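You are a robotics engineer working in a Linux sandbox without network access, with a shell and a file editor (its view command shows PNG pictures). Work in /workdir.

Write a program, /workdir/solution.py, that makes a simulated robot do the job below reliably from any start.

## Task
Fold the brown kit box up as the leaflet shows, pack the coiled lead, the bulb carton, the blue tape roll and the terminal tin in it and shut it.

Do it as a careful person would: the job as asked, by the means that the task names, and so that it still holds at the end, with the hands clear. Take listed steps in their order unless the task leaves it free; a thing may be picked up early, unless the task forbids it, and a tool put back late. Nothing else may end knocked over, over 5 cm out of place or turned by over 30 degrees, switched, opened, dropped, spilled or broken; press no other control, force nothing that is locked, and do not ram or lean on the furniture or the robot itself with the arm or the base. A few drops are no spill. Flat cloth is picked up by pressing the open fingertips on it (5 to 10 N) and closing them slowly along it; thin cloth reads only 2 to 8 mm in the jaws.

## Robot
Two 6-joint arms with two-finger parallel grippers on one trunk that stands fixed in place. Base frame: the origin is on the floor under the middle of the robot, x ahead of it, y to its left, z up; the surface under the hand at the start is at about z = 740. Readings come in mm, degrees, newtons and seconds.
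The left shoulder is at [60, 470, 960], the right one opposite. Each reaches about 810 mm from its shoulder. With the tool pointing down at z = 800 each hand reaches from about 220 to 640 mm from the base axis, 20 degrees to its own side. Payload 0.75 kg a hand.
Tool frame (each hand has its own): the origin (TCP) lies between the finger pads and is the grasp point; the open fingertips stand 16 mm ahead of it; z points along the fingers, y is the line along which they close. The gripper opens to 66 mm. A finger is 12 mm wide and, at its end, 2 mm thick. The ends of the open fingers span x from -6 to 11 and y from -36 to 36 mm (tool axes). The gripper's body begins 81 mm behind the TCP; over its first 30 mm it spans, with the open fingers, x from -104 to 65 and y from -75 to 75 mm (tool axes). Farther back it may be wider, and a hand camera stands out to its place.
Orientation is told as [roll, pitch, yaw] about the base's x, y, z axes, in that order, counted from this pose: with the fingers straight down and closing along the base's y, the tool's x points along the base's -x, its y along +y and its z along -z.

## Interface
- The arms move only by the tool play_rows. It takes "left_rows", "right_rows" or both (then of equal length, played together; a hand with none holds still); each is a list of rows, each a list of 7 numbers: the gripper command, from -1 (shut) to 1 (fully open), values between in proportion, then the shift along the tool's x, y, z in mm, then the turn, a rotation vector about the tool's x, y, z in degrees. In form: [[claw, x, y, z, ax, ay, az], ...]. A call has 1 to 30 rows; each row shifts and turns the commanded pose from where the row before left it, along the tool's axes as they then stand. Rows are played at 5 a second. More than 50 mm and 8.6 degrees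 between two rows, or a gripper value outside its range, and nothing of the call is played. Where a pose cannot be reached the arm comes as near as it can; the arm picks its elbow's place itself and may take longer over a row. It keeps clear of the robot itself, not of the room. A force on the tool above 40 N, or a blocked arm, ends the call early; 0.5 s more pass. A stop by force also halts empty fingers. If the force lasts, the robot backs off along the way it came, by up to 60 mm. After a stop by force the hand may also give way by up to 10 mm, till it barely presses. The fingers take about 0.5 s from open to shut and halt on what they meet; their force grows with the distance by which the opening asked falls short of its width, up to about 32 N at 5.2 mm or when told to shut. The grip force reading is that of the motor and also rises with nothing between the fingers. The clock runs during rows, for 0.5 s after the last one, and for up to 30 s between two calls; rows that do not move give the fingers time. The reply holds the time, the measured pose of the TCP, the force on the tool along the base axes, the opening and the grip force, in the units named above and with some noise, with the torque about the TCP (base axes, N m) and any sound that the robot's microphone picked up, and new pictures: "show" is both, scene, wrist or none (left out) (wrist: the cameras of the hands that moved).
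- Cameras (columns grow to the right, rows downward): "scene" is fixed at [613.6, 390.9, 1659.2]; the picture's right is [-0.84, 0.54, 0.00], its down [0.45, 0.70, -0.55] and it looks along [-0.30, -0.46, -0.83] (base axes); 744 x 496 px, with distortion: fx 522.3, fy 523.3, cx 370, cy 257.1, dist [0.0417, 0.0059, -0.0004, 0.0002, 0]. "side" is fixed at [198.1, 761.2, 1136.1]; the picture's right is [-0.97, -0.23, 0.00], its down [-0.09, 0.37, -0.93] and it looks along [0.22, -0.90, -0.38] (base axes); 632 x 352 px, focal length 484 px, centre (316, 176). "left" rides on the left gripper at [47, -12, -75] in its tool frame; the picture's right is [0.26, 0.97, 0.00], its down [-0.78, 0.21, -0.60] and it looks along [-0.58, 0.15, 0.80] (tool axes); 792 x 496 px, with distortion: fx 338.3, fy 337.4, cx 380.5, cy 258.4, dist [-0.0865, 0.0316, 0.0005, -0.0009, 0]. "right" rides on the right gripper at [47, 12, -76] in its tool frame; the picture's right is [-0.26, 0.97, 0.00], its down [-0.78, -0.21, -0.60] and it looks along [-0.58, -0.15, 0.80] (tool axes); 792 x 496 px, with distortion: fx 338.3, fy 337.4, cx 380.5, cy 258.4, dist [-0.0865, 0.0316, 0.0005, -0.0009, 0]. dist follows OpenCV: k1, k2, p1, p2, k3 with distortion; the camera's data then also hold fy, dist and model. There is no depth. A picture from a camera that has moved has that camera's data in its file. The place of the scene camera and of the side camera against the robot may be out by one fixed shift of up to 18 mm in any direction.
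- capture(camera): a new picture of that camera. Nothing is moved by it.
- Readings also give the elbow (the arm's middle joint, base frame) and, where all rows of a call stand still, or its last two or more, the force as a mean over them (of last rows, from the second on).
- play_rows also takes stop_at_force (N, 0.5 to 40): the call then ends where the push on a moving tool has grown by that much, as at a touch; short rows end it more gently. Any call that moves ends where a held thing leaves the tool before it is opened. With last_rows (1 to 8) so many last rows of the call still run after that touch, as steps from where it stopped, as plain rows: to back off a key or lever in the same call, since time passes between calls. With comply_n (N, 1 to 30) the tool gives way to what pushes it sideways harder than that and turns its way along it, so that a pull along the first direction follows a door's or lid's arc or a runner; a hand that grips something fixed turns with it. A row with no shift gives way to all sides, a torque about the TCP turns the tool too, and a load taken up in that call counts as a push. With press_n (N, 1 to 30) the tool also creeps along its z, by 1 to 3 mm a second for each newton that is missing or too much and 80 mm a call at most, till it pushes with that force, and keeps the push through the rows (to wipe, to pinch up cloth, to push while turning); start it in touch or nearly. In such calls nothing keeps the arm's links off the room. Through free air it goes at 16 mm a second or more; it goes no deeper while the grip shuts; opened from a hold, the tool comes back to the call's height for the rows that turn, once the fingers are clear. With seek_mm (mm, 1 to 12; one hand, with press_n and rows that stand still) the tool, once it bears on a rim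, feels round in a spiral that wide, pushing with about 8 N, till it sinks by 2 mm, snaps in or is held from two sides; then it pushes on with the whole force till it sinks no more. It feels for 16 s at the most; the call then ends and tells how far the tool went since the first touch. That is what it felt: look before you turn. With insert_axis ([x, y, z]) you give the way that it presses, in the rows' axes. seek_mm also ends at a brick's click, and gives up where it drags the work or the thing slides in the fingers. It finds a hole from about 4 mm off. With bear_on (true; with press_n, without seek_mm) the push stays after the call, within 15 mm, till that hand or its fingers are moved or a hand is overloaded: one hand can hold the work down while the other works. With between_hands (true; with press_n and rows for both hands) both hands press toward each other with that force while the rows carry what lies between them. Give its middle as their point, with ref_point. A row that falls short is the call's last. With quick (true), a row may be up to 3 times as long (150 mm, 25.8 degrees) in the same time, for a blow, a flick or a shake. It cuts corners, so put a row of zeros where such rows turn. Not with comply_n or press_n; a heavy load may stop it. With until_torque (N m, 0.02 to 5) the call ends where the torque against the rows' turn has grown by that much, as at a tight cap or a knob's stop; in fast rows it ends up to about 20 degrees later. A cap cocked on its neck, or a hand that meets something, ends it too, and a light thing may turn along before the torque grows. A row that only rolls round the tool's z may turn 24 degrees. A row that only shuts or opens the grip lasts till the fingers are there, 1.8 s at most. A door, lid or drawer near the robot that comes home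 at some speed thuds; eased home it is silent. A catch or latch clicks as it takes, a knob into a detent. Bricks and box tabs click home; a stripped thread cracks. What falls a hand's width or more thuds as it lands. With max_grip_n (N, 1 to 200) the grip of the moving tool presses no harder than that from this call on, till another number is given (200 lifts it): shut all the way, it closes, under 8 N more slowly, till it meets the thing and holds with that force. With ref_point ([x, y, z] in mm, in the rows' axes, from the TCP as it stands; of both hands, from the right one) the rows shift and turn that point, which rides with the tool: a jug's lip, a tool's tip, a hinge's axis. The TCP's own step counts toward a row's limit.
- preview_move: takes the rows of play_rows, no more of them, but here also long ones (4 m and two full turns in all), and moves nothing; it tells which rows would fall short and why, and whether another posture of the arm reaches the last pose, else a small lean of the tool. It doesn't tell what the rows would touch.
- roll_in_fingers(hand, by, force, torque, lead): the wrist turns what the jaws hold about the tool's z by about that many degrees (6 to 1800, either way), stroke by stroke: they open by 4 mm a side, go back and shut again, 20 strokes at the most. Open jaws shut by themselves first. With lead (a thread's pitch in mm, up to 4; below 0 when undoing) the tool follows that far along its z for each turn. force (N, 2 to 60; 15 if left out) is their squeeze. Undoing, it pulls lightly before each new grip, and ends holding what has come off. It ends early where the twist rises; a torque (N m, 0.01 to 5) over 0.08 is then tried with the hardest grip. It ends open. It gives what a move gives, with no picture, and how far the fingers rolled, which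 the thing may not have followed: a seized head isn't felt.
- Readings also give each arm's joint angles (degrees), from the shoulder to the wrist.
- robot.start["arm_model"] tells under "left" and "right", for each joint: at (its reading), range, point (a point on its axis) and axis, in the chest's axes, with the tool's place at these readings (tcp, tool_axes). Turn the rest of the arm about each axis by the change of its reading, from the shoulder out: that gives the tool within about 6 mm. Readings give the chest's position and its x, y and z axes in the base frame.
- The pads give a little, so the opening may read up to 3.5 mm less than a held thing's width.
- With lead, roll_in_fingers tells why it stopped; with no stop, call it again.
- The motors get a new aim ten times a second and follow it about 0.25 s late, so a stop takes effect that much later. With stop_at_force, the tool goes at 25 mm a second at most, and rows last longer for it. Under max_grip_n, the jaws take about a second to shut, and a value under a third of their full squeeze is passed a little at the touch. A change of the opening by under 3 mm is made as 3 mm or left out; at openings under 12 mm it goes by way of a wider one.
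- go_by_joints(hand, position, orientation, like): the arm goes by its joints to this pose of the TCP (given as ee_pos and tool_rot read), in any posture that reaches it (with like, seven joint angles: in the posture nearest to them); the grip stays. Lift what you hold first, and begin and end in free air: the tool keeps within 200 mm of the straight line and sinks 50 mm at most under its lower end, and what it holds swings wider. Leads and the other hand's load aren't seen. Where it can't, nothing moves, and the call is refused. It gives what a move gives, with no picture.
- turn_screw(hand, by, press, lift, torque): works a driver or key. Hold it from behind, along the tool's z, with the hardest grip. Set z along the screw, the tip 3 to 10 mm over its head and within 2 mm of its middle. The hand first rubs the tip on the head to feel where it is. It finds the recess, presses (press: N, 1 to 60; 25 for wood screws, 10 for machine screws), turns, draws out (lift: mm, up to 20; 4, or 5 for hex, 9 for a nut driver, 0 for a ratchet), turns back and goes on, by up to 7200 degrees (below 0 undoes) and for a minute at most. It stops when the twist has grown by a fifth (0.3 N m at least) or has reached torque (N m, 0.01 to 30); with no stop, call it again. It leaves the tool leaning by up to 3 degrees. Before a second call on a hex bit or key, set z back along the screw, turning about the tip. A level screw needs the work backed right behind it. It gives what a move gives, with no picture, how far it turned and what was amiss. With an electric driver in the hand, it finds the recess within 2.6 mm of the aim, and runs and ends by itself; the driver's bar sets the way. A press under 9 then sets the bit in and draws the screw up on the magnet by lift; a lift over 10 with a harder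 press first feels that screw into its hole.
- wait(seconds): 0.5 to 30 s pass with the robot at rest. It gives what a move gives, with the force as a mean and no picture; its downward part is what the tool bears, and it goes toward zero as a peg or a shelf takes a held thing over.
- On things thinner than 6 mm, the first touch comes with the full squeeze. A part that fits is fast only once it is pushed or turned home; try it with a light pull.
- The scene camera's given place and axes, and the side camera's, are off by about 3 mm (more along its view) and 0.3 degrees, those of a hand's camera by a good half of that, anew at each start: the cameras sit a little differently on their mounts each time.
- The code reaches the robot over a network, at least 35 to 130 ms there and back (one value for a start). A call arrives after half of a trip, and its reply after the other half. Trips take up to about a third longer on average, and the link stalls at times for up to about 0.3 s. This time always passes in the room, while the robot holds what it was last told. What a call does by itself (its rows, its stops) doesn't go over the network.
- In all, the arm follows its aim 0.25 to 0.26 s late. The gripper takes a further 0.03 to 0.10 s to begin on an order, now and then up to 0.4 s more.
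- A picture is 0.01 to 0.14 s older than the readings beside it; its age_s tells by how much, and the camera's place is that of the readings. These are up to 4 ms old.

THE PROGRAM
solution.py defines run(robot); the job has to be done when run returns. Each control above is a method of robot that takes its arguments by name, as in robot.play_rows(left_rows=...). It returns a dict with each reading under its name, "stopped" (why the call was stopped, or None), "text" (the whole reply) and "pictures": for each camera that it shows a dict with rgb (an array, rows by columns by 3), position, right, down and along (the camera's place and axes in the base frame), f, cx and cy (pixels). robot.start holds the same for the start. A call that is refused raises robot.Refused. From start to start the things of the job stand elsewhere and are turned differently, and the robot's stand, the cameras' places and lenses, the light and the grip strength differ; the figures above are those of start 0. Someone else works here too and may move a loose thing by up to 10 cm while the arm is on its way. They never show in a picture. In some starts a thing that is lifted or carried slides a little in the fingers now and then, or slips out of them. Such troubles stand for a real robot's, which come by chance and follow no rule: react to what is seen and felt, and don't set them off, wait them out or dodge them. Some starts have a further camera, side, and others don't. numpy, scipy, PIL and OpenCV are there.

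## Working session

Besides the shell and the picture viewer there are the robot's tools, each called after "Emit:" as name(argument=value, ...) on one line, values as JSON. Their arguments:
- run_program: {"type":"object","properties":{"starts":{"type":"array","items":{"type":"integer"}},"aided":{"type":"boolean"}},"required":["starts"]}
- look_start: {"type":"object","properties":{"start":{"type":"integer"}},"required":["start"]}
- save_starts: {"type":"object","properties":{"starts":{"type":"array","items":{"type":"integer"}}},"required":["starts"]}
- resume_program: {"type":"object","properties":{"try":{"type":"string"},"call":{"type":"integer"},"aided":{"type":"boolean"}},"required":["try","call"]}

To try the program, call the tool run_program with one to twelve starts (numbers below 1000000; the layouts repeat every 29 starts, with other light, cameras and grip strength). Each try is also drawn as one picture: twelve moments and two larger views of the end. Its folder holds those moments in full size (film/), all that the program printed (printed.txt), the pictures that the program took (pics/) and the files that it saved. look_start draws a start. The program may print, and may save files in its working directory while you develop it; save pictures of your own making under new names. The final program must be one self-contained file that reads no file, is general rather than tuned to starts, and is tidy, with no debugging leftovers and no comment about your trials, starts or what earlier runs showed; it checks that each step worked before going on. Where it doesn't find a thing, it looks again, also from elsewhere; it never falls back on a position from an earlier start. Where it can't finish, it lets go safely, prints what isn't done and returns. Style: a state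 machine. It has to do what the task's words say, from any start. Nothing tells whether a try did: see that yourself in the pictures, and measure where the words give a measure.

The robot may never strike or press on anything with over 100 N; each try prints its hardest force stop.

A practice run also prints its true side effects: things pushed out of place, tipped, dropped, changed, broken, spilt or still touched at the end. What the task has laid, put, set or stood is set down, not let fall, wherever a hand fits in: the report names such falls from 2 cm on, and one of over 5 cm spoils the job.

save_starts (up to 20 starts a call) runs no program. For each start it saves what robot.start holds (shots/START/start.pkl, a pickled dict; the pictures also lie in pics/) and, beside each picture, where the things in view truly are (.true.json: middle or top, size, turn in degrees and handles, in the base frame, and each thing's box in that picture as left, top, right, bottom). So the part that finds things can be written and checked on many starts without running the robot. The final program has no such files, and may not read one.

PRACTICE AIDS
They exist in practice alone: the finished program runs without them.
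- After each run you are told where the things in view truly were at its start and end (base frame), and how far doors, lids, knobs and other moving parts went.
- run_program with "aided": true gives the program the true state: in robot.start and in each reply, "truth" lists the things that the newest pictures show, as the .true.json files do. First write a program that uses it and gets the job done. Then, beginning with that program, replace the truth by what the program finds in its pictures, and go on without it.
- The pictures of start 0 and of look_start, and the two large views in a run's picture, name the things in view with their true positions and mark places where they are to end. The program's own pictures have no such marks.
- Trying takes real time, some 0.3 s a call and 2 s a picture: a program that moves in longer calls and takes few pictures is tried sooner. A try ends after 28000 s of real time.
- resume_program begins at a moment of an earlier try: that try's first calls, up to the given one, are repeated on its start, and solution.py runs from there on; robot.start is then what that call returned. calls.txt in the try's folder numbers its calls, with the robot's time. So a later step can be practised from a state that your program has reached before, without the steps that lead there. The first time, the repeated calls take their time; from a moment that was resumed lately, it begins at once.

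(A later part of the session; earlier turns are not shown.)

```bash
        errors, blank = unpack(x)
        return [inv(blank) @ v.camera(*errors[v.hand]) for v in views]

    def misses(x):
        return [rim_misses(v, camera, {}, *rim) / 3 for v, camera, rim in zip(views, cameras(x), rims)]

    x, spread = np.zeros(39), [40, 40, 5] + ([3, 3, 3, 0.3, 0.3, 0.01] + [1.5] * 6 + [0.4] * 3 + [0.2] * 3) * 2
    for reach in (12, 5, 4):
        x, _ = robust_fit(lambda x: np.concatenate(misses(x)), x, spread, 0.5)
        rims = [find_rim(v, camera, {}, reach) for v, camera in zip(views, cameras(x))]
    agree = [v.hand for v, r in zip(views, misses(x)) if (abs(r) < 0.4).sum() > max(30, 0.7 * len(r))]
    return *unpack(x), min(agree.count(h) for h in HANDS)


'''+s[b:]
s+='''

def best_sighting(views, kind, near=None):
    """The pose of a thing from the picture in which it fits best, or None."""
    seen = [(misfit + norm(T[:3, 3] - v.pose[:3, 3]) / 200, T) for v in views for misfit, T in find_item(v, kind)
            if misfit < 3.5 and (near is None or norm((T - near)[:2, 3]) < 140)]
    return min(seen, key=lambda s: s[0])[1] if seen else None


def bare_spots(views):
    """Places on the table with nothing on it for a hand's width round them."""
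    points = grid(np.arange(200, 700, 5), np.arange(-640, 641, 5), TABLE_Z)
    bare = np.any([is_table(v.colours(v.project(points))) for v in views], 0).astype(np.uint8)
    bare = np.pad(cv2.morphologyEx(bare, cv2.MORPH_CLOSE, np.ones((2, 2))), 1)
    room = 5 * cv2.distanceTransform(bare, cv2.DIST_L2, 5)[1:-1, 1:-1]
    return points[::2, ::2][room[::2, ::2] > 55]
'''
open(p,'w').write(s)

p='/workdir/src/d_hands.py'; s=open(p).read()
s+='''

def reachable(hand, *poses):
    return all(margin > 4 and q[4] > 14 for q, margin in (inverse(hand, T) for T in poses))


def within_reach(hand, T):
    """T, drawn toward the shoulder till the arm gets there and the hand stays clear of the table's far end."""
    back = unit((shoulder(hand) - T[:3, 3]) * [1, 1, 0])
    while (inverse(hand, T)[1] < 5 or apply(T, [-125, 0, -130])[0] > 650) and norm((T[:3, 3] - shoulder(hand))[:2]) > 250:
        T = shifted(T, *(5 * back))
    return T


def heading_from(hand, point):
    return atand(*(point - shoulder(hand))[1::-1])


def survey_poses(hand, target):
    """Five quite different hand poses from which the camera sees a point."""
    s = SIGN[hand]
    for out, side, roll, distance in ((10, 25, 70, 270), (35, 15, -20, 230), (5, 0, -50, 300), (-5, -25, -110, 250),
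                                      (25, -25, 20, 240)):
        R = rz(heading_from(hand, target)) @ ry(-out) @ rx(s * side) @ rz(s * roll) @ np.diag([-1.0, 1.0, -1.0])
        yield within_reach(hand, pose(target - R @ (unit([-0.35, 0, 0.93]) * distance + CAMERA_PLACE[hand]), R))


HAND_CORNERS = np.array([(-108, 0, -108), (61, 0, -87), (0, 75, -88), (0, -75, -88)])


def item_grasps(hand, item, kind):
    """Poses at which the hand can take a thing, the most upright first, each with its width and how far it leans."""
    if kind.length == kind.width:
        sides = [(heading_from(hand, item[:3, 3]) + a, kind.width, abs(wrap(a)) / 60) for a in range(0, 360, 15)]
    else:
        sides = [(yaw_of(item) + a, kind.length if a % 180 else kind.width, a % 180 / 3) for a in range(0, 360, 90)]
    options = sorted((extra + abs(tilt) + 2 * abs(lean), heading, width, tilt, lean) for heading, width, extra in sides
                     for tilt in range(-50, 51, 5) for lean in (0, 8, -8, 16, -16) if width < 50 or not lean)
    for cost, heading, width, tilt, lean in options:
        R = aimed([0, 0, 0], heading, 90 - tilt)[:3, :3] @ rx(lean)
        T = pose(item[:3, 3] + UP * (7 + 28 * abs(sind(lean))) + R[:, 2] * [4, 4, 0], R)
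        if reachable(hand, T, shifted(T, 0, 0, 70)) and apply(T, HAND_CORNERS)[:, 2].min() > TABLE_Z + 33:
            yield T, width, cost
'''
open(p,'w').write(s)
E
rm src/t_task.py
cat > src/u_job.py <<'E'


# ---------------------------------------------------------------- the job

F, B = HANDS  # the left hand works at the box's front, the right one at its lid
FAR, NEAR = -1, 1
CAUGHT = 30  # how far a pinch bends the panel that it takes
SIDES, WINGS = ([(panel, s) for s in (FAR, NEAR)] for panel in ("side", "wing"))


def place(x, y):
    return pose([x, y, TABLE_Z], rz(180))


def tilted(side, angle, pivot=86):
    """The motion that rolls the box so that this side comes off the table."""
    return pose([-side * pivot, 0, 0], ry(-side * angle)) @ pose([side * pivot, 0, 0])


def check(condition, complaint):
    if not condition:
        raise Trouble(complaint)


class Bench:
    """What is known of the table, the box and the things, and the moves that all steps share."""

    def __init__(self, robot):
        self.rig = Rig(robot)
        self.arm = self.rig.arm
        self.box, self.angles, self.edge, self.items, self.spots = None, {}, None, {}, None
        self.handle = None  # the front hand's pose in the box's frame while it holds the box
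        self.load = None  # the hand that carries a thing, and its pose at which the thing would stand on the table
        self.attempt = 0

    # ------------------------------------------------------------ moves

    def way_to(self, hand, T, height):
        start = raised(self.arm[hand].aim, height)
        return [start] + swing(hand, start, raised(T, height)) + [T]

    def go(self, hand, T, gap, height=110):
        """Up, across and down to T."""
        way = self.way_to(hand, T, height)
        self.rig.move({hand: way}, gaps={hand: [self.arm[hand].gap] + [gap] * (len(way) - 1)})

    def shift(self, hand, *v, speed=25.0):
        self.rig.move({hand: shifted(self.arm[hand].aim, *v)}, speed)

    def lookout(self, hand, middle=0, height=200):
        """A pose on the hand's own side from which it sees this part of the box."""
        s = SIGN[hand]
        x, y, _ = apply(self.box, [30, middle if hand == B else 0, 0])
        return within_reach(hand, aimed([x, y - s * (height - 45), TABLE_Z + height], 78 * s, 90))

    def home(self, *hands):
        for hand in hands:
            self.go(hand, self.lookout(hand), OPEN)

    def park(self, hand):
        self.go(hand, aimed([330, -400 * SIGN[hand], TABLE_Z + 240], 0, 90), OPEN)

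    def hold(self, hand, point, heading, dip=60, roll=0, force=10, above=15):
        """Presses on a point of the box with two fingertips."""
        T = self.box @ aimed([*point, CARD][:3], heading, dip, roll)
        self.go(hand, shifted(T, 0, 0, above), 0)
        self.rig.settle(hand, within=1.5)
        self.rig.move({hand: T}, 6)
        self.rig.bear(hand, force)

    def let_up(self, hand):
        self.rig.bear(hand, 0)
        self.shift(hand, 0, 0, 20, speed=8)

    def pinch(self, hand, least=0.6, most=3.5):
        check(least < self.rig.grip(hand, 0, 4) < most, "a pinch missed the card")

    def let_go(self, hand, gap=OPEN, back=45):
        self.rig.grip(hand, gap)
        self.handle = None if hand == F else self.handle
        self.rig.move({hand: self.arm[hand].aim @ pose([0, 0, -back])}, 12)

    def release_all(self):
        """Sets down what is carried and takes both hands off the work."""
        if self.load and self.arm[self.load[0]].width > 20:
            self.rig.move({self.load[0]: self.load[1]}, 8)
        self.load = self.handle = None
        for hand in (B, F):
            arm = self.arm[hand]
            if arm.push.any():
                self.rig.bear(hand, 0)
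            arm.trim[:] = 0
            self.rig.grip(hand, min(OPEN, arm.width + 14), max_grip_n=200)
            if arm.aim[2, 3] < TABLE_Z + 170:
                back = arm.aim @ pose([0, 0, -45])
                self.rig.move({hand: back if inverse(hand, back)[1] > 1 else shifted(arm.aim, 0, 0, 45)}, 10)

    # ------------------------------------------------------------ looking

    def views_from(self, poses):
        for hand, T in poses:
            self.go(hand, T, OPEN)
            if self.arm[hand].width < OPEN - 3:
                self.rig.grip(hand, OPEN)
            yield self.rig.picture(hand)

    def look(self, *unsure, middle=0):
        """Finds the box and its creases anew with the free hands, searching for the unsure creases' angles."""
        hands = (B,) if self.handle is not None else HANDS
        for height, shift, twist in ((200, 0, 0), (280, 130, 30), (330, 200, 60)):
            views = list(self.views_from([(h, self.lookout(h, middle, height)) for h in hands]))
            box, angles = search_box(views, self.box, self.angles, shift + 26, twist + 6), dict(self.angles)
            for _ in range(2):
                for name in unsure:
                    angles[name] = search_angle(views, box, angles, name)
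                box, angles, agreeing = track_box(views, box, angles)
            if agreeing > 50 and disagreement(views, box, angles) < 0.06:
                self.box = box
                self.angles.update({name: angles[name] for name in unsure})
                if self.handle is not None:
                    self.handle = inv(box) @ self.arm[F].aim
                return
        raise Trouble("the box isn't to be seen")

    def scan_poses(self, hand, wide):
        places = [(320, 250), (320, 450)] + wide * [(470, 560), (520, 350), (520, 170), (330, 60)]
        return [(hand, within_reach(hand, aimed([x, -y * SIGN[hand], TABLE_Z + 260], 0, 97))) for x, y in places]

    def hunt(self, name):
        """Searches the whole table for a thing."""
        for hand in HANDS:
            self.park(OTHER[hand])
            for view in self.views_from(self.scan_poses(hand, True)):
                item = best_sighting([view], ITEMS[name])
                if item is not None:
                    self.items[name] = item
                    return
        raise Trouble(f"the {name} isn't to be seen")

    # ------------------------------------------------------------ moving things

    def hand_for(self, name):
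        return F if self.items[name][1, 3] > 0 else B

    def carry_item(self, name, destinations, height):
        """Takes a thing to the first of the hand poses that destinations gives for a grasp, and sets it down there."""
        kind, hand, planned = ITEMS[name], self.hand_for(name), None
        for _ in range(5):
            item = self.items[name]
            if planned is None or norm((item - planned)[:2, 3]) > 12 or abs(wrap(yaw_of(item) - yaw_of(planned))) > 20:
                plan = next(((T, width, goal) for T, width, cost in item_grasps(hand, item, kind)
                             for goal in destinations(hand, item, T, cost)
                             if reachable(hand, goal, raised(goal, height + 7))), None)
                check(plan, f"the {name} can't be reached")
                planned, (grasp, width, goal) = item, plan
                grasp = inv(item) @ grasp
            self.go(hand, item @ grasp @ pose([0, 0, -50]), OPEN, 95)
            self.rig.settle(hand, within=2)
            seen = best_sighting([self.rig.picture(hand)], kind, item)
            if seen is None:
                self.hunt(name)
                raise Trouble(f"the {name} has been moved")
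            twist = 0 if kind.length == kind.width else wrap(2 * (yaw_of(seen) - yaw_of(item))) / 2
            self.items[name] = pose(seen[:3, 3], rz(yaw_of(item) + twist))
            if norm((seen - item)[:2, 3]) < 6 and abs(twist) < 8:
                break
        grasp = self.items[name] @ grasp
        self.rig.move({hand: grasp @ pose([0, 0, -kind.band[1] - 2])}, 10, gaps={hand: min(OPEN, width + 26)})
        self.rig.settle(hand, within=1)
        self.rig.move({hand: grasp}, 5)
        self.rig.settle(hand, within=1.5, tries=3)
        check(self.arm[hand].miss[2] < 6, f"the hand came down on the {name}")
        check(abs(self.rig.grip(hand, 0, 8, max_grip_n=14) - width) < 6, f"the hand missed the {name}")
        self.load = hand, grasp
        self.go(hand, raised(goal, height + 7), 0, height + 7)
        self.load = hand, goal
        self.rig.settle(hand, within=2)
        self.rig.move({hand: shifted(goal, 0, 0, 7)}, 10)
        self.rig.settle(hand, within=1.5, tries=2)
        self.rig.move({hand: goal}, 3)
        check(self.arm[hand].width > width - 8, f"the {name} slipped")
        self.load, self.items[name] = None, goal @ inv(grasp) @ self.items[name]
        self.rig.grip(hand, min(OPEN, self.arm[hand].width + 8), max_grip_n=200)
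        self.rig.move({hand: raised(goal @ pose([0, 0, -65]), 70)}, 10)
        self.rig.grip(hand, OPEN)
        seen = best_sighting([self.rig.picture(hand)], kind, self.items[name])
        check(seen is not None, f"the {name} isn't where it was set down")
        self.items[name] = seen

    def set_aside(self, name, keep_free):
        """Moves a thing to the nearest bare spot that is clear of these points and easy to reach."""
        def destinations(hand, item, grasp, _):
            others = np.array([T[:3, 3] for other, T in self.items.items() if other != name])
            spots = self.spots[(distance_to(self.spots, keep_free) > 68) & (distance_to(self.spots, others) > 88)
                               & (abs(norm((self.spots - shoulder(hand))[:, :2], axis=1) - 420) < 130)]
            for spot in sorted(spots, key=lambda p: norm(p - item[:3, 3])):
                yield pose(spot, rz(heading_from(hand, spot) - heading_from(hand, item[:3, 3]))) @ pose(-item[:3, 3]) @ grasp
        self.carry_item(name, destinations, 40)

    def handy(self, name):
        grasps = item_grasps(self.hand_for(name), self.items[name], ITEMS[name])
        return next(grasps, (0, 0, np.inf))[2] <= 10

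    # ------------------------------------------------------------ moving the box

    def at_edge(self, distance, y):
        return self.edge @ pose([distance, y, 0], rz(180))

    def drag(self, goal):
        """Slides the flat blank with both hands pressed on it."""
        def pressing(hand, box, dip):
            point = apply(box, [0, 170 if hand == B else -150, CARD])
            return aimed(point, heading_from(hand, apply(self.box, [0, 170 if hand == B else -150, 0]))
                         + wrap(yaw_of(box) - yaw_of(self.box)), dip)
        boxes = [blend(self.box, goal, s) for s in np.linspace(0, 1, 5)]
        ways = {h: next(way for dip in range(78, 35, -6) for way in [[pressing(h, box, dip) for box in boxes]]
                        if reachable(h, *way) or dip < 43) for h in HANDS}
        for h in HANDS:
            self.go(h, shifted(ways[h][0], 0, 0, 12), 30)
        self.rig.settle(*HANDS, within=2)
        self.rig.move({h: ways[h][0] for h in HANDS}, 4)
        for h in HANDS:
            self.rig.bear(h, 6)
        self.rig.move({h: ways[h][1:] for h in HANDS}, 7, 2)
        for h in HANDS:
            self.rig.bear(h, 0)
        self.rig.move({h: shifted(self.arm[h].aim, 0, 0, 30) for h in HANDS}, 8)
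        self.box = goal

    def take_box(self):
        """Pinches the box at its front, by the finished wall or else by the raised inner wall."""
        if self.angles.get("inner"):
            handle = aimed([0, -82.85, 20], 90, 90, -90)
            self.go(F, self.box @ shifted(handle, 0, 0, 45), 28)
            self.rig.settle(F, within=2)
            self.rig.move({F: self.box @ handle}, 10)
            self.rig.settle(F)
            self.pinch(F, 5, 10)
        else:
            handle = folded("inner", {"top": 48}) @ aimed(panel_point("inner", 0, 25, CARD / 2), 85, 0, -90)
            self.go(F, self.box @ shifted(handle, 0, -32, 0), 58)
            self.rig.settle(F, within=2)
            self.rig.move({F: self.box @ handle}, 8)
            self.rig.settle(F, within=2)
            self.pinch(F)
            self.angles["top"] = 48
        self.handle = handle

    def carry_box(self, goal, middle=0):
        if self.handle is None:
            self.take_box()
        for _ in range(3):
            self.rig.move({F: goal @ self.handle}, 8, 2)
            self.box = goal
            self.look(middle=middle)
            if norm((self.box - goal)[:2, 3]) < 7 and abs(wrap(yaw_of(self.box) - yaw_of(goal))) < 3:
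                return
        raise Trouble("the box doesn't follow the hand")

    # ------------------------------------------------------------ working creases

    def catch(self, hand, name, grasp, box, gap, reach, drop):
        """Pinches a flat panel of the tilted box, coming in from beside it."""
        T = box @ folded(name, {name: CAUGHT}) @ grasp
        inside = shifted(T, 0, 0, -drop)
        self.go(hand, shifted(inside, *(box[:3, :2] @ PANELS[name][2] * reach)), gap, 130)
        self.rig.settle(hand, within=2)
        self.rig.move({hand: [inside, T]}, 6)
        self.rig.settle(hand, within=2)
        self.pinch(hand)

    def crank(self, hand, name, grasp, *angles):
        """Rolls the pinched panel about its crease, against the table."""
        way = [a for start, end in zip(angles, angles[1:]) for a in np.linspace(start, end, 6)]
        self.rig.move({hand: [self.box @ folded(name, {name: a}) @ grasp for a in way]}, 8)

    def overfold(self, hand, name, along, heading, goal):
        """Presses a raised panel far beyond upright, so that it springs back to upright."""
        def way(start, end):
            return [self.box @ behind(name, a, depth_of(name) - 11, along, aimed([0, 0, 0], heading, 55)[:3, :3])
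                    for a in np.linspace(start, end, 2 + int(abs(end - start) / 8))]
        forth, back = way(min(self.angles[name], 75) - 14, goal), way(goal, 75)
        self.go(hand, raised(forth[0], 10), OPEN)
        self.rig.settle(hand, within=2)
        self.rig.move({hand: forth[1:]}, 8)
        for _ in range(8):
            if pressed_angle(name, inv(self.box) @ self.arm[hand].at) > goal - 4:
                break
            self.rig.settle(hand, tries=1)
        self.rig.wait(10)
        self.arm[hand].trim[:] = 0
        self.rig.move({hand: back + [raised(back[-1], 90)]}, 10)
        self.angles[name] = 90


class Job(Bench):
    """The steps. Each checks its work and raises Trouble if it has to be done again."""

    def find_blank(self):
        shift = 40 * self.attempt
        poses = [(h, aimed([380, -(290 - shift) * SIGN[h], TABLE_Z + 350 - shift], 80 * SIGN[h], 90)) for h in HANDS]
        self.views = list(self.views_from(poses))
        found = [search_box([v], pose([430, 0, TABLE_Z]), {}, 260, 180) for v in self.views]
        agreeing = [len(lock_on(v, box)[0]) for v, box in zip(self.views, found)]
        check(max(agreeing) > 70, "the flat box isn't to be seen")
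        self.box = found[int(np.argmax(agreeing))]
        if self.box[0, 0] > 0 and not isinstance(self.rig.robot, Mirror):
            self.rig.mirror()
            return "find the flat box"

    def calibrate_arms(self):
        views = list(self.views)
        for hand in HANDS:
            self.park(OTHER[hand])
            views += self.views_from((hand, T) for T in survey_poses(hand, apply(self.box, [0, 40 + 30 * self.attempt, 0])))
        errors, self.box, agreeing = calibrate(views, self.box)
        check(agreeing >= 4, "the pictures of the flat box don't agree")
        for hand, arm in self.arm.items():
            arm.base, arm.offset, arm.mount = errors[hand]
        for view in views:
            view.pose = view.camera(*errors[view.hand])
        self.views = views

    def survey_table(self):
        for hand in (B, F):
            self.views += self.views_from(self.scan_poses(hand, self.attempt > 0))
        self.edge = find_table_edge(self.views)
        check(self.edge is not None, "the table's edge isn't to be seen")
        for name, kind in ITEMS.items():
            self.items[name] = best_sighting(self.views, kind)
            check(self.items[name] is not None, f"the {name} isn't to be seen")
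        spots = bare_spots(self.views)
        self.spots, self.views = spots[(spots[:, 0] > self.edge[0, 3] + 60) & (spots[:, 0] < 610)], None

    def make_room(self):
        """Sets aside what lies where the box will be moved, and what is hard to reach."""
        stations = [self.at_edge(77, 0), self.at_edge(86, -20), place(460, 15)]
        blank = placed(np.vstack([RIM, FACES]), {})
        swept = np.vstack([apply(blend(a, b, s), blank) for a, b in zip([self.box] + stations, stations) for s in (0, 0.3, 0.7, 1)])
        for name in sorted(ITEMS, key=lambda name: -abs(self.items[name][1, 3])):
            if distance_to(self.items[name][None, :3, 3], swept)[0] < 55 or not self.handy(name):
                self.park(OTHER[self.hand_for(name)])
                self.set_aside(name, swept)

    def lay_over_edge(self):
        goal = self.at_edge(77, 0)
        for _ in range(7):
            self.look()
            off = inv(goal) @ self.box
            if abs(off[0, 3]) < 3 and abs(off[1, 3]) < 12 and abs(yaw_of(off)) < 1.2:
                return
            self.drag(blend(self.box, goal, min(1.1, 30 / (abs(yaw_of(off)) + 1))))
        raise Trouble("the flat box doesn't follow the hands")

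    def crease_front(self):
        """Seesaws the blank on the table's edge, pinches the lifted front end and bends it at the wall's top."""
        if self.attempt:
            self.lay_over_edge()
        press = self.box @ aimed([103, 60, 8], -45, 60, 90)
        self.go(B, press, 0)
        self.rig.settle(B)
        self.shift(B, 0, 0, -14 - 2 * self.attempt, speed=2)
        grasp = aimed(panel_point("top", -25, -1, CARD / 2), 85, 0, -90)
        self.catch(F, "top", grasp, self.box @ tilted(FAR, 15, 77), 40, 62, 0)
        self.rig.move({F: self.box @ folded("top", {"top": 60}) @ grasp, B: shifted(press, 0, 0, 15)}, 4, 3)
        self.home(B)
        self.crank(F, "top", grasp, 60, 100, 50)
        self.handle, self.angles["top"] = folded("top", {"top": 50}) @ grasp, 50

    def raise_panel(self, name, station, side, along, heading):
        """Tilts the box with the front hand so that the other one can pinch a panel and bend it up."""
        if self.angles.get(name, 0) > 35:
            return
        middle, tilt = 0 if name in SIDES else 150, 17 + 3 * self.attempt
        self.carry_box(self.at_edge(*station) if station[0] < 200 else place(*station), middle)
        self.rig.move({F: self.box @ tilted(side, tilt) @ self.handle}, 5, 2)
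        grasp = aimed(panel_point(name, along, depth_of(name) - 27, CARD / 2), heading, 0, -90 * side)
        self.catch(B, name, grasp, self.box @ tilted(side, tilt), OPEN, 30, 8)
        steps = np.linspace(0, 1, 5)[1:]
        boxes = [self.box @ tilted(side, tilt * (1 - s)) for s in steps]
        self.rig.move({F: [box @ self.handle for box in boxes],
                       B: [box @ folded(name, {name: CAUGHT + 35 * s}) @ grasp for box, s in zip(boxes, steps)]}, 5)
        self.crank(B, name, grasp, CAUGHT + 35, 100, 70)
        self.let_go(B)
        self.angles[name] = 47
        self.look(middle=middle)

    def stand_up(self, names, station, worker, along, held):
        """Overfolds two raised panels while the other hand holds the box down."""
        middle, s = 0 if names == SIDES else 150, SIGN[worker]
        self.carry_box(place(*station), middle)
        self.let_go(F, 40, 60)
        self.look(*names, middle=middle)
        self.hold(OTHER[worker], (0, held), 90 * s, 58)
        for name in names:
            if self.angles[name] < 84:
                self.overfold(worker, name, along, -90 * s, 152 + 4 * self.attempt)
        self.let_up(OTHER[worker])
        self.look(*names, middle=middle)
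        check(min(self.angles[name] for name in names) > 80, "a wall doesn't stay up")

    def flatten_front(self):
        """Presses the inner wall down again, out of the ears' way."""
        way = [self.box @ aimed(apply(folded("top", {"top": a}), [0, -172, 4]), 90, 90 - a / 3) for a in (70, 50, 30, 10, -8)]
        self.go(F, way[0], 0, 90)
        self.rig.move({F: way[1:]}, 6)
        self.rig.bear(F, 4)
        self.rig.wait(4)
        self.let_up(F)
        self.angles["top"] = 17

    def fold_ears(self, hand):
        t, ears = int(SIGN[hand]), [("ear", s, int(SIGN[hand])) for s in (FAR, NEAR)]
        self.hold(OTHER[hand], (0, -50 * t), 90 * t)
        if hand == F and self.angles["top"] > 25:
            self.flatten_front()
        for name in ears:
            if self.angles.get(name, 0) > 60:
                continue
            grasp = hand_pose([name[1] * 114, t * 122, CARD / 2], [-name[1], 0.1 * t, 0], camera=[0, t, 0])
            way = [self.box @ folded(name, {PANELS[name][0]: 88, name: a}) @ grasp
                   for a in np.linspace(self.angles.get(name, 0) - 25, 140, 34)]
            self.go(hand, way[0], OPEN, 90)
            self.rig.settle(hand, within=2)
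            self.pinch(hand)
            self.rig.move({hand: way[1:]})
            self.rig.wait(5)
            self.rig.move({hand: way[-2:-14:-1]})
            self.rig.grip(hand, 30)
            self.rig.move({hand: raised(self.arm[hand].aim, 90)})
            self.angles[name] = 80
        self.let_up(OTHER[hand])
        self.look(*ears)
        check(min(self.angles[name] for name in ears) > 55, "an ear doesn't stay in")

    def raise_front(self):
        self.hold(B, (0, 26), -95, 66, 180)
        if self.angles.get("front", 0) > 25:
            return
        self.take_box()
        grasp = inv(folded("inner", {"top": 48})) @ self.handle

        def way(angles):
            return [self.box @ folded("inner", {"front": a, "top": b}) @ grasp for a, b in angles]
        self.rig.move({F: way((a, 48 - 0.3 * a) for a in range(7, 85, 7))}, 8)
        self.rig.wait(3)
        self.rig.move({F: way((a, 60 - 0.45 * a) for a in range(77, 44, -7))}, 8)
        self.let_go(F)
        self.angles.update(front=42, top=35)

    def roll_in(self):
        """With one finger behind the front wall, the other sweeps the inner wall over and down."""
        def key(front, inner, dip):
            foot, inward = vec(-85.7, CARD / 2), vec(sind(front), cosd(front))
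            upper = foot + 55 * vec(-cosd(front), sind(front)) + 42 * vec(sind(inner), cosd(inner)) + 2 * vec(-cosd(inner), sind(inner))
            return *upper, ((upper - foot) @ inward + 1) / cosd(front - dip), dip

        def stroke(*keys):
            way = [self.box @ aimed([-15, y - gap / 2 * sind(dip), z - gap / 2 * cosd(dip)], 90, dip, -90) for y, z, gap, dip in keys]
            self.rig.move({F: way}, 5, 4, {F: [gap for _, _, gap, _ in keys]})
        self.raise_front()
        self.go(F, self.box @ aimed([-15, -168, 44], 90, 40, -90), 14)
        stroke((-160, 50, 14, 40), (-120, 64, 22, 36), key(85, 45, 30))
        self.arm[F].push = -4 * UP
        for keys in ([key(88, 70, 38), key(88, 95, 48)], [key(88, 120, 60)], [key(88, 140, 72)], [key(89, 160, 84)]):
            stroke(*keys)
        self.rig.move({F: self.box @ aimed([-15, -76, 11], 90, 93, -90)}, 3, 3)
        self.rig.grip(F, 0, 6)
        self.arm[F].push = 0 * UP
        for _ in range(6):
            for dip in (80, 96):
                self.rig.move({F: self.box @ aimed([-15, -86 + self.arm[F].width / 2, 14], 90, dip, -90)}, spin=3)
            if self.arm[F].width < 9:
                break
        check(5 < self.arm[F].width < 9, "the inner wall doesn't close up")
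        self.rig.grip(F, 30)
        self.shift(F, 0, 0, 65)
        self.angles.update({"front": 90, "top": 86, "inner": 93, **{name: 90 for name in SIDES}},)
        self.angles.update({("ear", s, -1): 90 for s in (FAR, NEAR)})

    def latch(self):
        """Presses the wall's top till the tabs click into their slots."""
        for x, y, force in ((-15, -81, 13), (-45, -82.5, 16), (45, -82.5, 16), (-15, -83, 20)):
            if self.rig.clicks < 2:
                self.hold(F, (x, y, 55), 90, 90, -90, force, 8)
                self.let_up(F)
        if self.arm[B].push.any():
            self.let_up(B)
        self.look()
        check(self.rig.clicks >= 2, "the tabs haven't clicked home")

    def centre_box(self):
        self.carry_box(place(378, 0), 60)
        self.let_go(F, 30, 60)
        self.look(middle=60)

    def pack(self, name):
        def destinations(_, item, grasp, cost):
            for side in (1, -1) if cost < 25 else ():
                slot = self.box @ pose([*ITEMS[name].slot, CARD], rz(90 + 90 * side - atand(grasp[1, 1], grasp[0, 1])))
                yield slot @ pose(-item[:3, 3]) @ grasp
        self.park(OTHER[self.hand_for(name)])
        if not self.handy(name):
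            self.set_aside(name, apply(self.box, placed(FACES, self.angles)))
        self.carry_item(name, destinations, 66)
        check((abs((inv(self.box) @ self.items[name])[:2, 3]) < 50).all(), f"the {name} isn't in the box")

    def on_lid(self, back, lid, dip, off=0):
        return self.box @ aimed(apply(folded("lid", {"back": back, "lid": lid}), [0, 245, -2 - off]), -90, dip, 90)

    def raise_lid(self):
        """The front hand holds the box down by the tin; the other lifts the lid by its flap, then pushes it over."""
        self.look("flap", middle=150)
        tin = (inv(self.box) @ self.items["terminal tin"])[:2, 3]
        self.hold(F, (*tin, 22.5), 90, 60, 180, 8)
        grasp = aimed(panel_point("flap", 0, 19, CARD / 2), -90, 0, 90)

        def way(angles):
            return [self.box @ folded("flap", {"back": b, "flap": f}) @ grasp for b, f in angles]
        T, = way([(0, 50)])
        self.go(B, T @ pose([0, 0, -40]), 28)
        self.rig.settle(B, within=2)
        self.rig.move({B: T}, 8)
        self.pinch(B)
        self.rig.move({B: way([(b, 47 - b / 5) for b in range(6, 73, 6)] + [(b, 47 - b / 9) for b in range(66, 35, -6)])}, 12)
        self.let_go(B)
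        T = self.on_lid(30, 0, 12, 8)
        self.go(B, shifted(T, *(self.box[:3, 1] * 90)), 0, 260)
        self.rig.move({B: [T] + [self.on_lid(b, b / 15, 8 + b / 7) for b in range(30, 91, 10)]
                       + [self.on_lid(90, a, 22) for a in (12, 20)]}, 10)
        self.let_up(F)
        self.rig.move({F: [self.box @ aimed(p, 90, 60, 180) for p in ([20, -40, 70], [0, -170, 110])]})
        self.rig.move({B: [self.on_lid(90, a, 22 + (a - 20) / 4) for a in range(26, 69, 6)]}, 8)
        self.rig.settle(B, within=2)

    def shut(self):
        """The front hand straddles the lid's edge, bends the flap in and lowers it; the other backs the box."""
        def key(slope, flap, off=0):
            angles = {"back": 90, "lid": 90 - slope, "flap": flap}
            upper, lower = apply(folded("lid", angles), [0, 286, -1 - off]), apply(folded("flap", angles), [0, 326, -1 - off])
            return self.box @ aimed((upper + lower) / 2, 90, atand(*(upper - lower)[1:]), -90), norm(upper - lower)

        def stroke(*keys):
            self.rig.move({F: [T for T, _ in keys]}, 4, 4, {F: [gap for _, gap in keys]})
        self.raise_lid()
        self.go(F, *key(22, 47, 12), 140)
        self.rig.settle(F, within=2)
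        stroke(key(22, 47), key(22, 55))
        self.rig.move({B: [self.arm[B].aim @ pose([0, 0, -120]), self.box @ aimed([0, 100, 35], -90, 40, 90)]})
        self.rig.move({B: self.box @ aimed([0, 88, 35], -90, 40, 90)}, 5)
        self.rig.settle(B, within=2)
        stroke(*[key(22, flap) for flap in (65, 75, 85, 95, 108)])
        self.rig.settle(F, B, within=1.5)
        stroke(key(18, 108), key(14.5, 106))
        stroke(*[(self.box @ aimed([0, -62 - 20 * sind(dip), z - 20 * cosd(dip)], 90, dip, -90), 40)
                 for z, dip in ((80, 60), (66, 72), (53, 84))])
        self.rig.wait(12)
        self.shift(F, 0, 0, 25, speed=8)
        self.let_go(B, 0)
        self.angles.update(back=88, lid=92, flap=88)
        self.look("lid")
        check(self.angles["lid"] > 80, "the lid doesn't stay shut")


STEPS = {
    "find the flat box": Job.find_blank,
    "calibrate the arms": Job.calibrate_arms,
    "survey the table": Job.survey_table,
    "make room": Job.make_room,
    "lay the blank over the table's edge": Job.lay_over_edge,
    "get hold of the blank": Job.crease_front,
    "raise the far side": lambda job: job.raise_panel(("side", FAR), (86, -20), FAR, 30, -45),
    "raise the near side": lambda job: job.raise_panel(("side", NEAR), (460, 15), NEAR, 30, -175),
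    "stand the sides up": lambda job: job.stand_up(SIDES, (380, 0), F, -45, 50),
    "fold the front ears in": lambda job: job.fold_ears(F),
    "fold the back ears in": lambda job: job.fold_ears(B),
    "roll the front wall in": Job.roll_in,
    "latch the front wall": Job.latch,
    "raise the far wing": lambda job: job.raise_panel(("wing", FAR), (90, 80), FAR, 225, -45),
    "raise the near wing": lambda job: job.raise_panel(("wing", NEAR), (460, 120), NEAR, 225, -175),
    "raise the flap": lambda job: job.raise_panel("flap", (380, 60), FAR, -20, -70),
    "stand the wings up": lambda job: job.stand_up(WINGS, (380, 60), B, 250, 160),
    "bring the box between the hands": Job.centre_box,
    **{f"pack the {name}": lambda job, name=name: job.pack(name) for name in ITEMS},
    "shut the box": Job.shut}


def work(job, state):
    """Runs the state machine: a step leads on to the next, names another, or is tried again after letting go."""
    states = list(STEPS) + ["done"]
    while state != "done":
        try:
            state, job.attempt = STEPS[state](job) or states[states.index(state) + 1], 0
        except Trouble as trouble:
            print(f"{state}: {trouble}")
            job.attempt += 1
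            job.release_all()
            if job.attempt > 3:
                print("Not done:", "; ".join(states[states.index(state):-1]))
                return
            if job.edge is not None:
                job.look()


def run(robot):
    work(Job(robot), "find the flat box")
E
python3 - <<'E'
p='/workdir/src/a_core.py'; s=open(p).read()
s=s.replace('''def robust_fit(''','''def distance_to(points, others):
    """For each point the level distance to the nearest of the others."""
    return KDTree(others[:, :2]).query(points[:, :2])[0]


def robust_fit(''').replace("from scipy.spatial.transform","from scipy.spatial import KDTree\nfrom scipy.spatial.transform")
open(p,'w').write(s)
E
cat > work/dev.py <<'E'


# ================================================================ DEV
import pickle, os, base64, time, sys, traceback
np.set_printoptions(precision=1, suppress=True, linewidth=200)
_LOG, _TRACE = open("dev.txt", "w"), open("trace.txt", "w")
def trace(*a): print(*a, file=_TRACE, flush=True)
def log(*a): print(*a, file=_LOG, flush=True); trace(*a)
KEYS = {"left side": ("side", -1), "right side": ("side", 1), "left front ear": ("ear", -1, -1), "right front ear": ("ear", 1, -1), "left back ear": ("ear", -1, 1), "right back ear": ("ear", 1, 1),
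        "front wall": "front", "wall top": "top", "inner wall": "inner", "back wall": "back", "lid": "lid", "lid flap": "flap", "left lid wing": ("wing", -1), "right lid wing": ("wing", 1)}
def abbr(k): return k if isinstance(k, str) else k[0][0].upper() + "fn"[k[1] > 0] + ("" if len(k) < 3 else "FB"[k[2] > 0])
DRY, JOB, SPY, TAG, SNAP = False, None, None, "", set()
def mirrored_now(): return JOB is not None and isinstance(JOB.rig.robot, Mirror)
def callers(skip=("f", "send", "move", "<lambda>", "<genexpr>", "<listcomp>", "play_rows", "work", "run", "wrapped", "_picture", "capture", "callers", "_look")):
    out, f = [], sys._getframe()
    while f and f.f_code.co_name != "work":
        if f.f_code.co_name not in skip: out.append(f.f_code.co_name)
        f = f.f_back
    return out[::-1]
class Spy:
    def __init__(s, robot):
        s.robot, s.start, s.n, s.th, s.t = robot, robot.start, CALL0, {}, 0
        s.Refused = robot.Refused
        s.see(robot.start)
    def see(s, r):
        s.t = r.get("time_s", s.t)
        for t in r.get("truth", []): s.th[t["name"]] = dict(t, n=s.n)
    def __getattr__(s, k):
        def f(**kw):
            r = getattr(s.robot, k)(**kw); s.n += 1; s.see(r)
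            for line in r.get("text", "").split("\n"):
                if line and not line.startswith(("time_s", "left", "right", "chest", "capture", "picture", "truth", "stopped", "taken")): log("   TEXT", s.n, line[:150])
            if r.get("stopped"): log("   STOPPED", s.n, r["stopped"])
            return r
        return f
def true_pose(name):
    t = SPY.th.get(name)
    if t is None: return None
    m = mirrored_now()
    return pose([t["centre"][0], t["centre"][1] * (-1 if m else 1), TABLE_Z], rz(180 - t["yaw"] if m else t["yaw"]))
def true_angles(fresh=0):
    out = {}
    for n, k in KEYS.items():
        t = SPY.th.get("brown kit box " + n)
        if t and t["n"] >= fresh: out[(k[0], -k[1], *k[2:]) if mirrored_now() and not isinstance(k, str) else k] = t["now"]
    return out
def xyy(T): return vec(T[0, 3], T[1, 3], yaw_of(T))
def say_angles(fresh):
    new = true_angles(fresh)
    return " ".join(f"{abbr(k)}={a:.0f}" + "?" * (k not in new) for k, a in true_angles().items() if abs(a) > 2.5)
def _picture(rig, c, _p=Rig.picture):
    v = _p(rig, c); os.makedirs("v", exist_ok=True)
    f = f"v/{SPY.n:04d}_{'-'.join(callers()[:2])}_{c}".replace(" ", "_")
    if not DRY:
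        cv2.imwrite(f + ".jpg", (np.clip(v.image * 160, 0, 255)).astype(np.uint8)[:, :, ::-1], [1, 97, cv2.IMWRITE_JPEG_SAMPLING_FACTOR, cv2.IMWRITE_JPEG_SAMPLING_FACTOR_444])
        pickle.dump(dict({k: x for k, x in v.__dict__.items() if k != "image"}, box=JOB.box, angles=dict(JOB.angles), true_box=true_pose("brown kit box"), true_angles=true_angles(),
                         items={n: true_pose(n) for n in ITEMS}), open(f + ".pkl", "wb"))
    return v
Rig.picture = _picture
def _send(rig, rows, _s=Rig.send, **o):
    try: _s(rig, rows, **o)
    finally:
        Bx = inv(JOB.box) if JOB.box is not None else np.eye(4); c = callers()
        trace(f"  {SPY.n} {'.'.join(c)}", *[f"| {'FB'[h == B]} {(Bx @ rig.arm[h].at)[:3, 3]} m{Bx[:3, :3] @ rig.arm[h].miss} w{rig.arm[h].width:.1f}" for h in rows])
    if SNAP & set(c) and c[-1] != "settle" and not DRY:
        os.makedirs("v", exist_ok=True); n = SPY.n
        for h in [h for h in rows if h in SNAP] or rows:
            cv2.imwrite(f"v/{n:04d}_snap-{c[-1]}_{h}.jpg", rig.robot.capture(camera=h)["pictures"][h]["rgb"][:, :, ::-1])
        T = true_pose("brown kit box"); trace("      true", xyy(inv(JOB.box) @ T) if T is not None else "", "tilt", SPY.th.get("brown kit box", {}).get("tilt"), say_angles(n + 1))
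Rig.send = _send
def _look(self, *unsure, _l=Bench.look, **kw):
    n = SPY.n
    if DRY:
        list(self.views_from([(h, self.lookout(h, kw.get("middle", 0))) for h in ((B,) if self.handle is not None else HANDS)])); return
    before = self.box
    try: _l(self, *unsure, **kw)
    finally:
        T = true_pose("brown kit box")
        log(f"   look {SPY.n}: moved {xyy(inv(before) @ self.box)}", f"err {xyy(inv(T) @ self.box)}" if T is not None else "", *[f"{abbr(k)}~{self.angles.get(k, 0):.0f}" for k in unsure], LAST, "|", say_angles(n + 1))
        LAST.clear()
Bench.look = _look
LAST = []
def track_box(*a, _t=track_box):
    r = _t(*a); _t.n = r[2]; return r
def disagreement(*a, _d=disagreement, _t=track_box.__kwdefaults__["_t"]):
    r = _d(*a); LAST.append(f"{_t.n}/{r:.3f}"); return r
def calibrate(*a, _c=calibrate):
    r = _c(*a); T = true_pose("brown kit box"); log("   cal", r[2], xyy(inv(T) @ r[1]) if T is not None else "", *[r[0][h][1] for h in HANDS]); return r
def _carry(self, name, *a, _c=Bench.carry_item):
    before = xyy(self.items[name]); T = true_pose(name)
    _c(self, name, *a); T2 = true_pose(name)
    log("   item", name, before[:2], "true", xyy(T)[:2] if T is not None else "", "->", xyy(self.items[name])[:2], "true", xyy(T2)[:2] if T2 is not None else "")
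Bench.carry_item = _carry
def wrap_step(state, step):
    def wrapped(job):
        if state == STOP: raise SystemExit
        name = f"{list(STEPS).index(state):02d}" + (f"_{job.attempt}" if job.attempt else "")
        pickle.dump(dict(call=SPY.n, state=state, mirror=mirrored_now(), clicks=job.rig.clicks, truth=SPY.th, arms={h: dict(a.__dict__) for h, a in job.arm.items()},
                         data={k: v for k, v in job.__dict__.items() if k not in ("rig", "arm", "views")}), open(f"ck_{name}.pkl", "wb"))
        log(f"[{name} @{SPY.n} {SPY.t:.0f}s] {state}")
        try: return step(job)
        except Trouble as e:
            log("   TROUBLE", SPY.n, e, [f.name for f in traceback.extract_tb(e.__traceback__)][1:-1])
            if HALT or DRY: raise SystemExit
            raise
    return wrapped
STOP, HALT = None, False
def begin(robot):
    global JOB, SPY
    SPY = Spy(robot); JOB = job = Job(SPY)
    if not STATE: return job, list(STEPS)[0]
    st = pickle.loads(base64.b64decode(STATE))
    if st["mirror"]: job.rig.mirror()
    for h, a in job.arm.items(): a.__dict__.update(st["arms"][h])
    job.__dict__.update(st["data"]); job.rig.clicks = st["clicks"]; SPY.th = {**st["truth"], **SPY.th}
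    return job, st["state"]
def run(robot):
    job, state = begin(robot)
    for k in STEPS: STEPS[k] = wrap_step(k, STEPS[k])
    try: work(job, state); log("END", SPY.n, f"{SPY.t:.0f}s", say_angles(SPY.n - 3))
    except SystemExit: pass
E
cat > work/build.py <<'E'
"""build.py final | build.py 'PYTHON SETTINGS' [runs/NNN/ck_name.pkl]"""
import sys,glob,base64,pickle
src=''.join(open(f).read() for f in sorted(glob.glob('/workdir/src/[a-y]_*.py')))
if sys.argv[1]!='final':
    st='';call=0
    if len(sys.argv)>2:
        raw=open(sys.argv[2],'rb').read(); st=base64.b64encode(raw).decode(); d=pickle.loads(raw); call=d['call']
        print('resume',sys.argv[2].split('/')[-2],'call',call,d['state'])
    src+=f'\nSTATE={st!r}\nCALL0={call}\n'+open('/workdir/work/dev.py').read()+'\n'+sys.argv[1]+'\n'
compile(src,'solution.py','exec')
open('/workdir/solution.py','w').write(src)
E
cat > work/dry.py <<'E'
"""dry.py STARTS...: runs the job's plan against an ideal robot with true positions; reports reach failures and clearances"""
import sys,os,pickle,glob,json
os.makedirs('/tmp/dry',exist_ok=True); os.chdir('/tmp/dry')
src=''.join(open(f).read() for f in sorted(glob.glob('/workdir/src/[a-y]_*.py')))+'\nSTATE=""\nCALL0=0\n'+open('/workdir/work/dev.py').read()+open('/workdir/work/geom.py').read()
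src+='''
DRY=True
class Fake:
    class Refused(Exception): pass
    def __init__(s,start): s.start=start; s.r=dict(start,text="heard: click"); s.r.pop("truth"); s.T={h:read_pose(start,h)@inv(TIP) for h in HANDS}; s.gap={h:66 for h in HANDS}; s.t=0
    def reply(s):
        for h in HANDS:
            s.r[h+'_ee_pos']=s.T[h][:3,3].tolist(); s.r[h+'_tool_rot']=Rotation.from_matrix(s.T[h][:3,:3]@np.diag([-1.,1,-1])).as_euler('xyz',degrees=True).tolist(); s.r[h+'_gripper_width']=s.gap[h]
        s.r['stopped']=None; s.r["time_s"]=s.t; s.r["text"]="heard: click" if "latch" in callers() else ""; return dict(s.r)
    def play_rows(s,**kw):
        n=max(len(kw.get(h+'_rows',[])) for h in HANDS); s.t+=0.2*n+0.7; worst={}
        for i in range(n):
            for h in HANDS:
                if h+'_rows' in kw:
                    r=kw[h+'_rows'][i]; assert norm(r[1:4])<50 and norm(r[4:])<8.6,r
                    s.T[h]=s.T[h]@pose(r[1:4],turn(r[4:])); s.gap[h]=(r[0]+1)*33
            for h,o in (HANDS,HANDS[::-1]):
                if h+'_rows' in kw and (i%3==1 or i==n-1) and CLEAR:
                    near=norm((s.T[h]-s.T[o])[:3,3])<330
                    for w,k,d in clear(h,s.T[h]@TIP,s.gap[h],other=(o,s.T[o]@TIP,s.gap[o]) if near else None,edge=EDGE,limit=4):
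                        if not (w=='table' and k[0]=='f'): worst[h[0]+'.'+k+'~'+w]=min(d,worst.get(h[0]+'.'+k+'~'+w,99))
        if worst: log('   DRY','.'.join(callers()),{k:float(v) for k,v in worst.items()})
        return s.reply()
    def wait(s,seconds): s.t+=seconds; return s.reply()
Rig.picture=lambda rig,h: None
Arm.friction_and_sag=lambda s,q:(np.full(6,1e-3),np.zeros(6))
Arm.STIFFNESS=np.full(6,1e3)
def check(c,complaint):
    if not c and "reached" in complaint: raise Trouble(complaint)
def find_blank(job):
    job.box=true_pose("brown kit box")
    list(job.views_from([(h, aimed([380, -290 * SIGN[h], TABLE_Z + 350], 80 * SIGN[h], 90)) for h in HANDS])); job.views=[]
    if job.box[0,0]>0: job.rig.mirror(); return "find the flat box"
def calibrate_arms(job):
    for hand in HANDS:
        job.park(OTHER[hand]); list(job.views_from((hand, T) for T in survey_poses(hand, apply(job.box, [0, 40, 0]))))
find_table_edge=lambda v: pose([EDGE,0,740])
def best_sighting(views,kind,near=None):
    return near if near is not None else true_pose([n for n in ITEMS if ITEMS[n] is kind][0])
def bare_spots(v):
    P=grid(np.arange(200,700,10),np.arange(-560,521,10),740).reshape(-1,3)*[1,-1 if mirrored_now() else 1,1]
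    return P[distance_to(P,np.array([true_pose(n)[:3,3] for n in ITEMS]))>85]
STEPS["find the flat box"],STEPS["calibrate the arms"]=find_blank,calibrate_arms
'''
for i in sys.argv[1:]:
    G=dict(EDGE=float(os.environ.get('EDGE',245)),CLEAR=int(os.environ.get('CLEAR',1))); exec(compile(src,'solution.py','exec'),G)
    G['STOP']=os.environ.get('STOP')
    st=pickle.load(open(f'/workdir/shots/{i}/start.pkl','rb')); st['truth']=[t for f in glob.glob(f'/workdir/shots/{i}/pics/*.true.json') for t in json.load(open(f))['things']]
    G['run'](G['Fake'](st)); print('start',i)
    for l in open('dev.txt'):
        if 'DRY' in l or 'TROUBLE' in l or 'END' in l or 'item' in l and os.environ.get('ITEM'): print(l.rstrip()[:200])
E
sed -i 's/^def check(hand,path/def check_path(hand,path/' work/geom.py; time python3 work/dry.py 5
```

```text
start 5
   DRY make_room.set_aside._carry.carry_item._send {'l.dummy~leaf': 3.4}
   DRY make_room.set_aside._carry.carry_item._send {'l.dummy~leaf': 1.7}
   DRY make_room.set_aside._carry.carry_item.grip._send {'l.dummy~leaf': 1.7}
   DRY make_room.set_aside._carry.carry_item.go._send {'l.dummy~leaf': 1.7}
   DRY roll_in._send {'l.rail~other.cam': 2.0}
   DRY roll_in.grip._send {'l.rail~other.cam': 2.0}
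   DRY roll_in._send {'l.rail~other.cam': 5.7}
   DRY roll_in.grip._send {'l.rail~other.cam': 5.7}
   DRY shut.raise_lid.let_up.shift._send {'l.cam~other.f+1': 8.1, 'l.cam~other.f-1': 8.1}
END 346 962s
real	0m9.044s
user	0m8.936s
sys	0m0.132s
```

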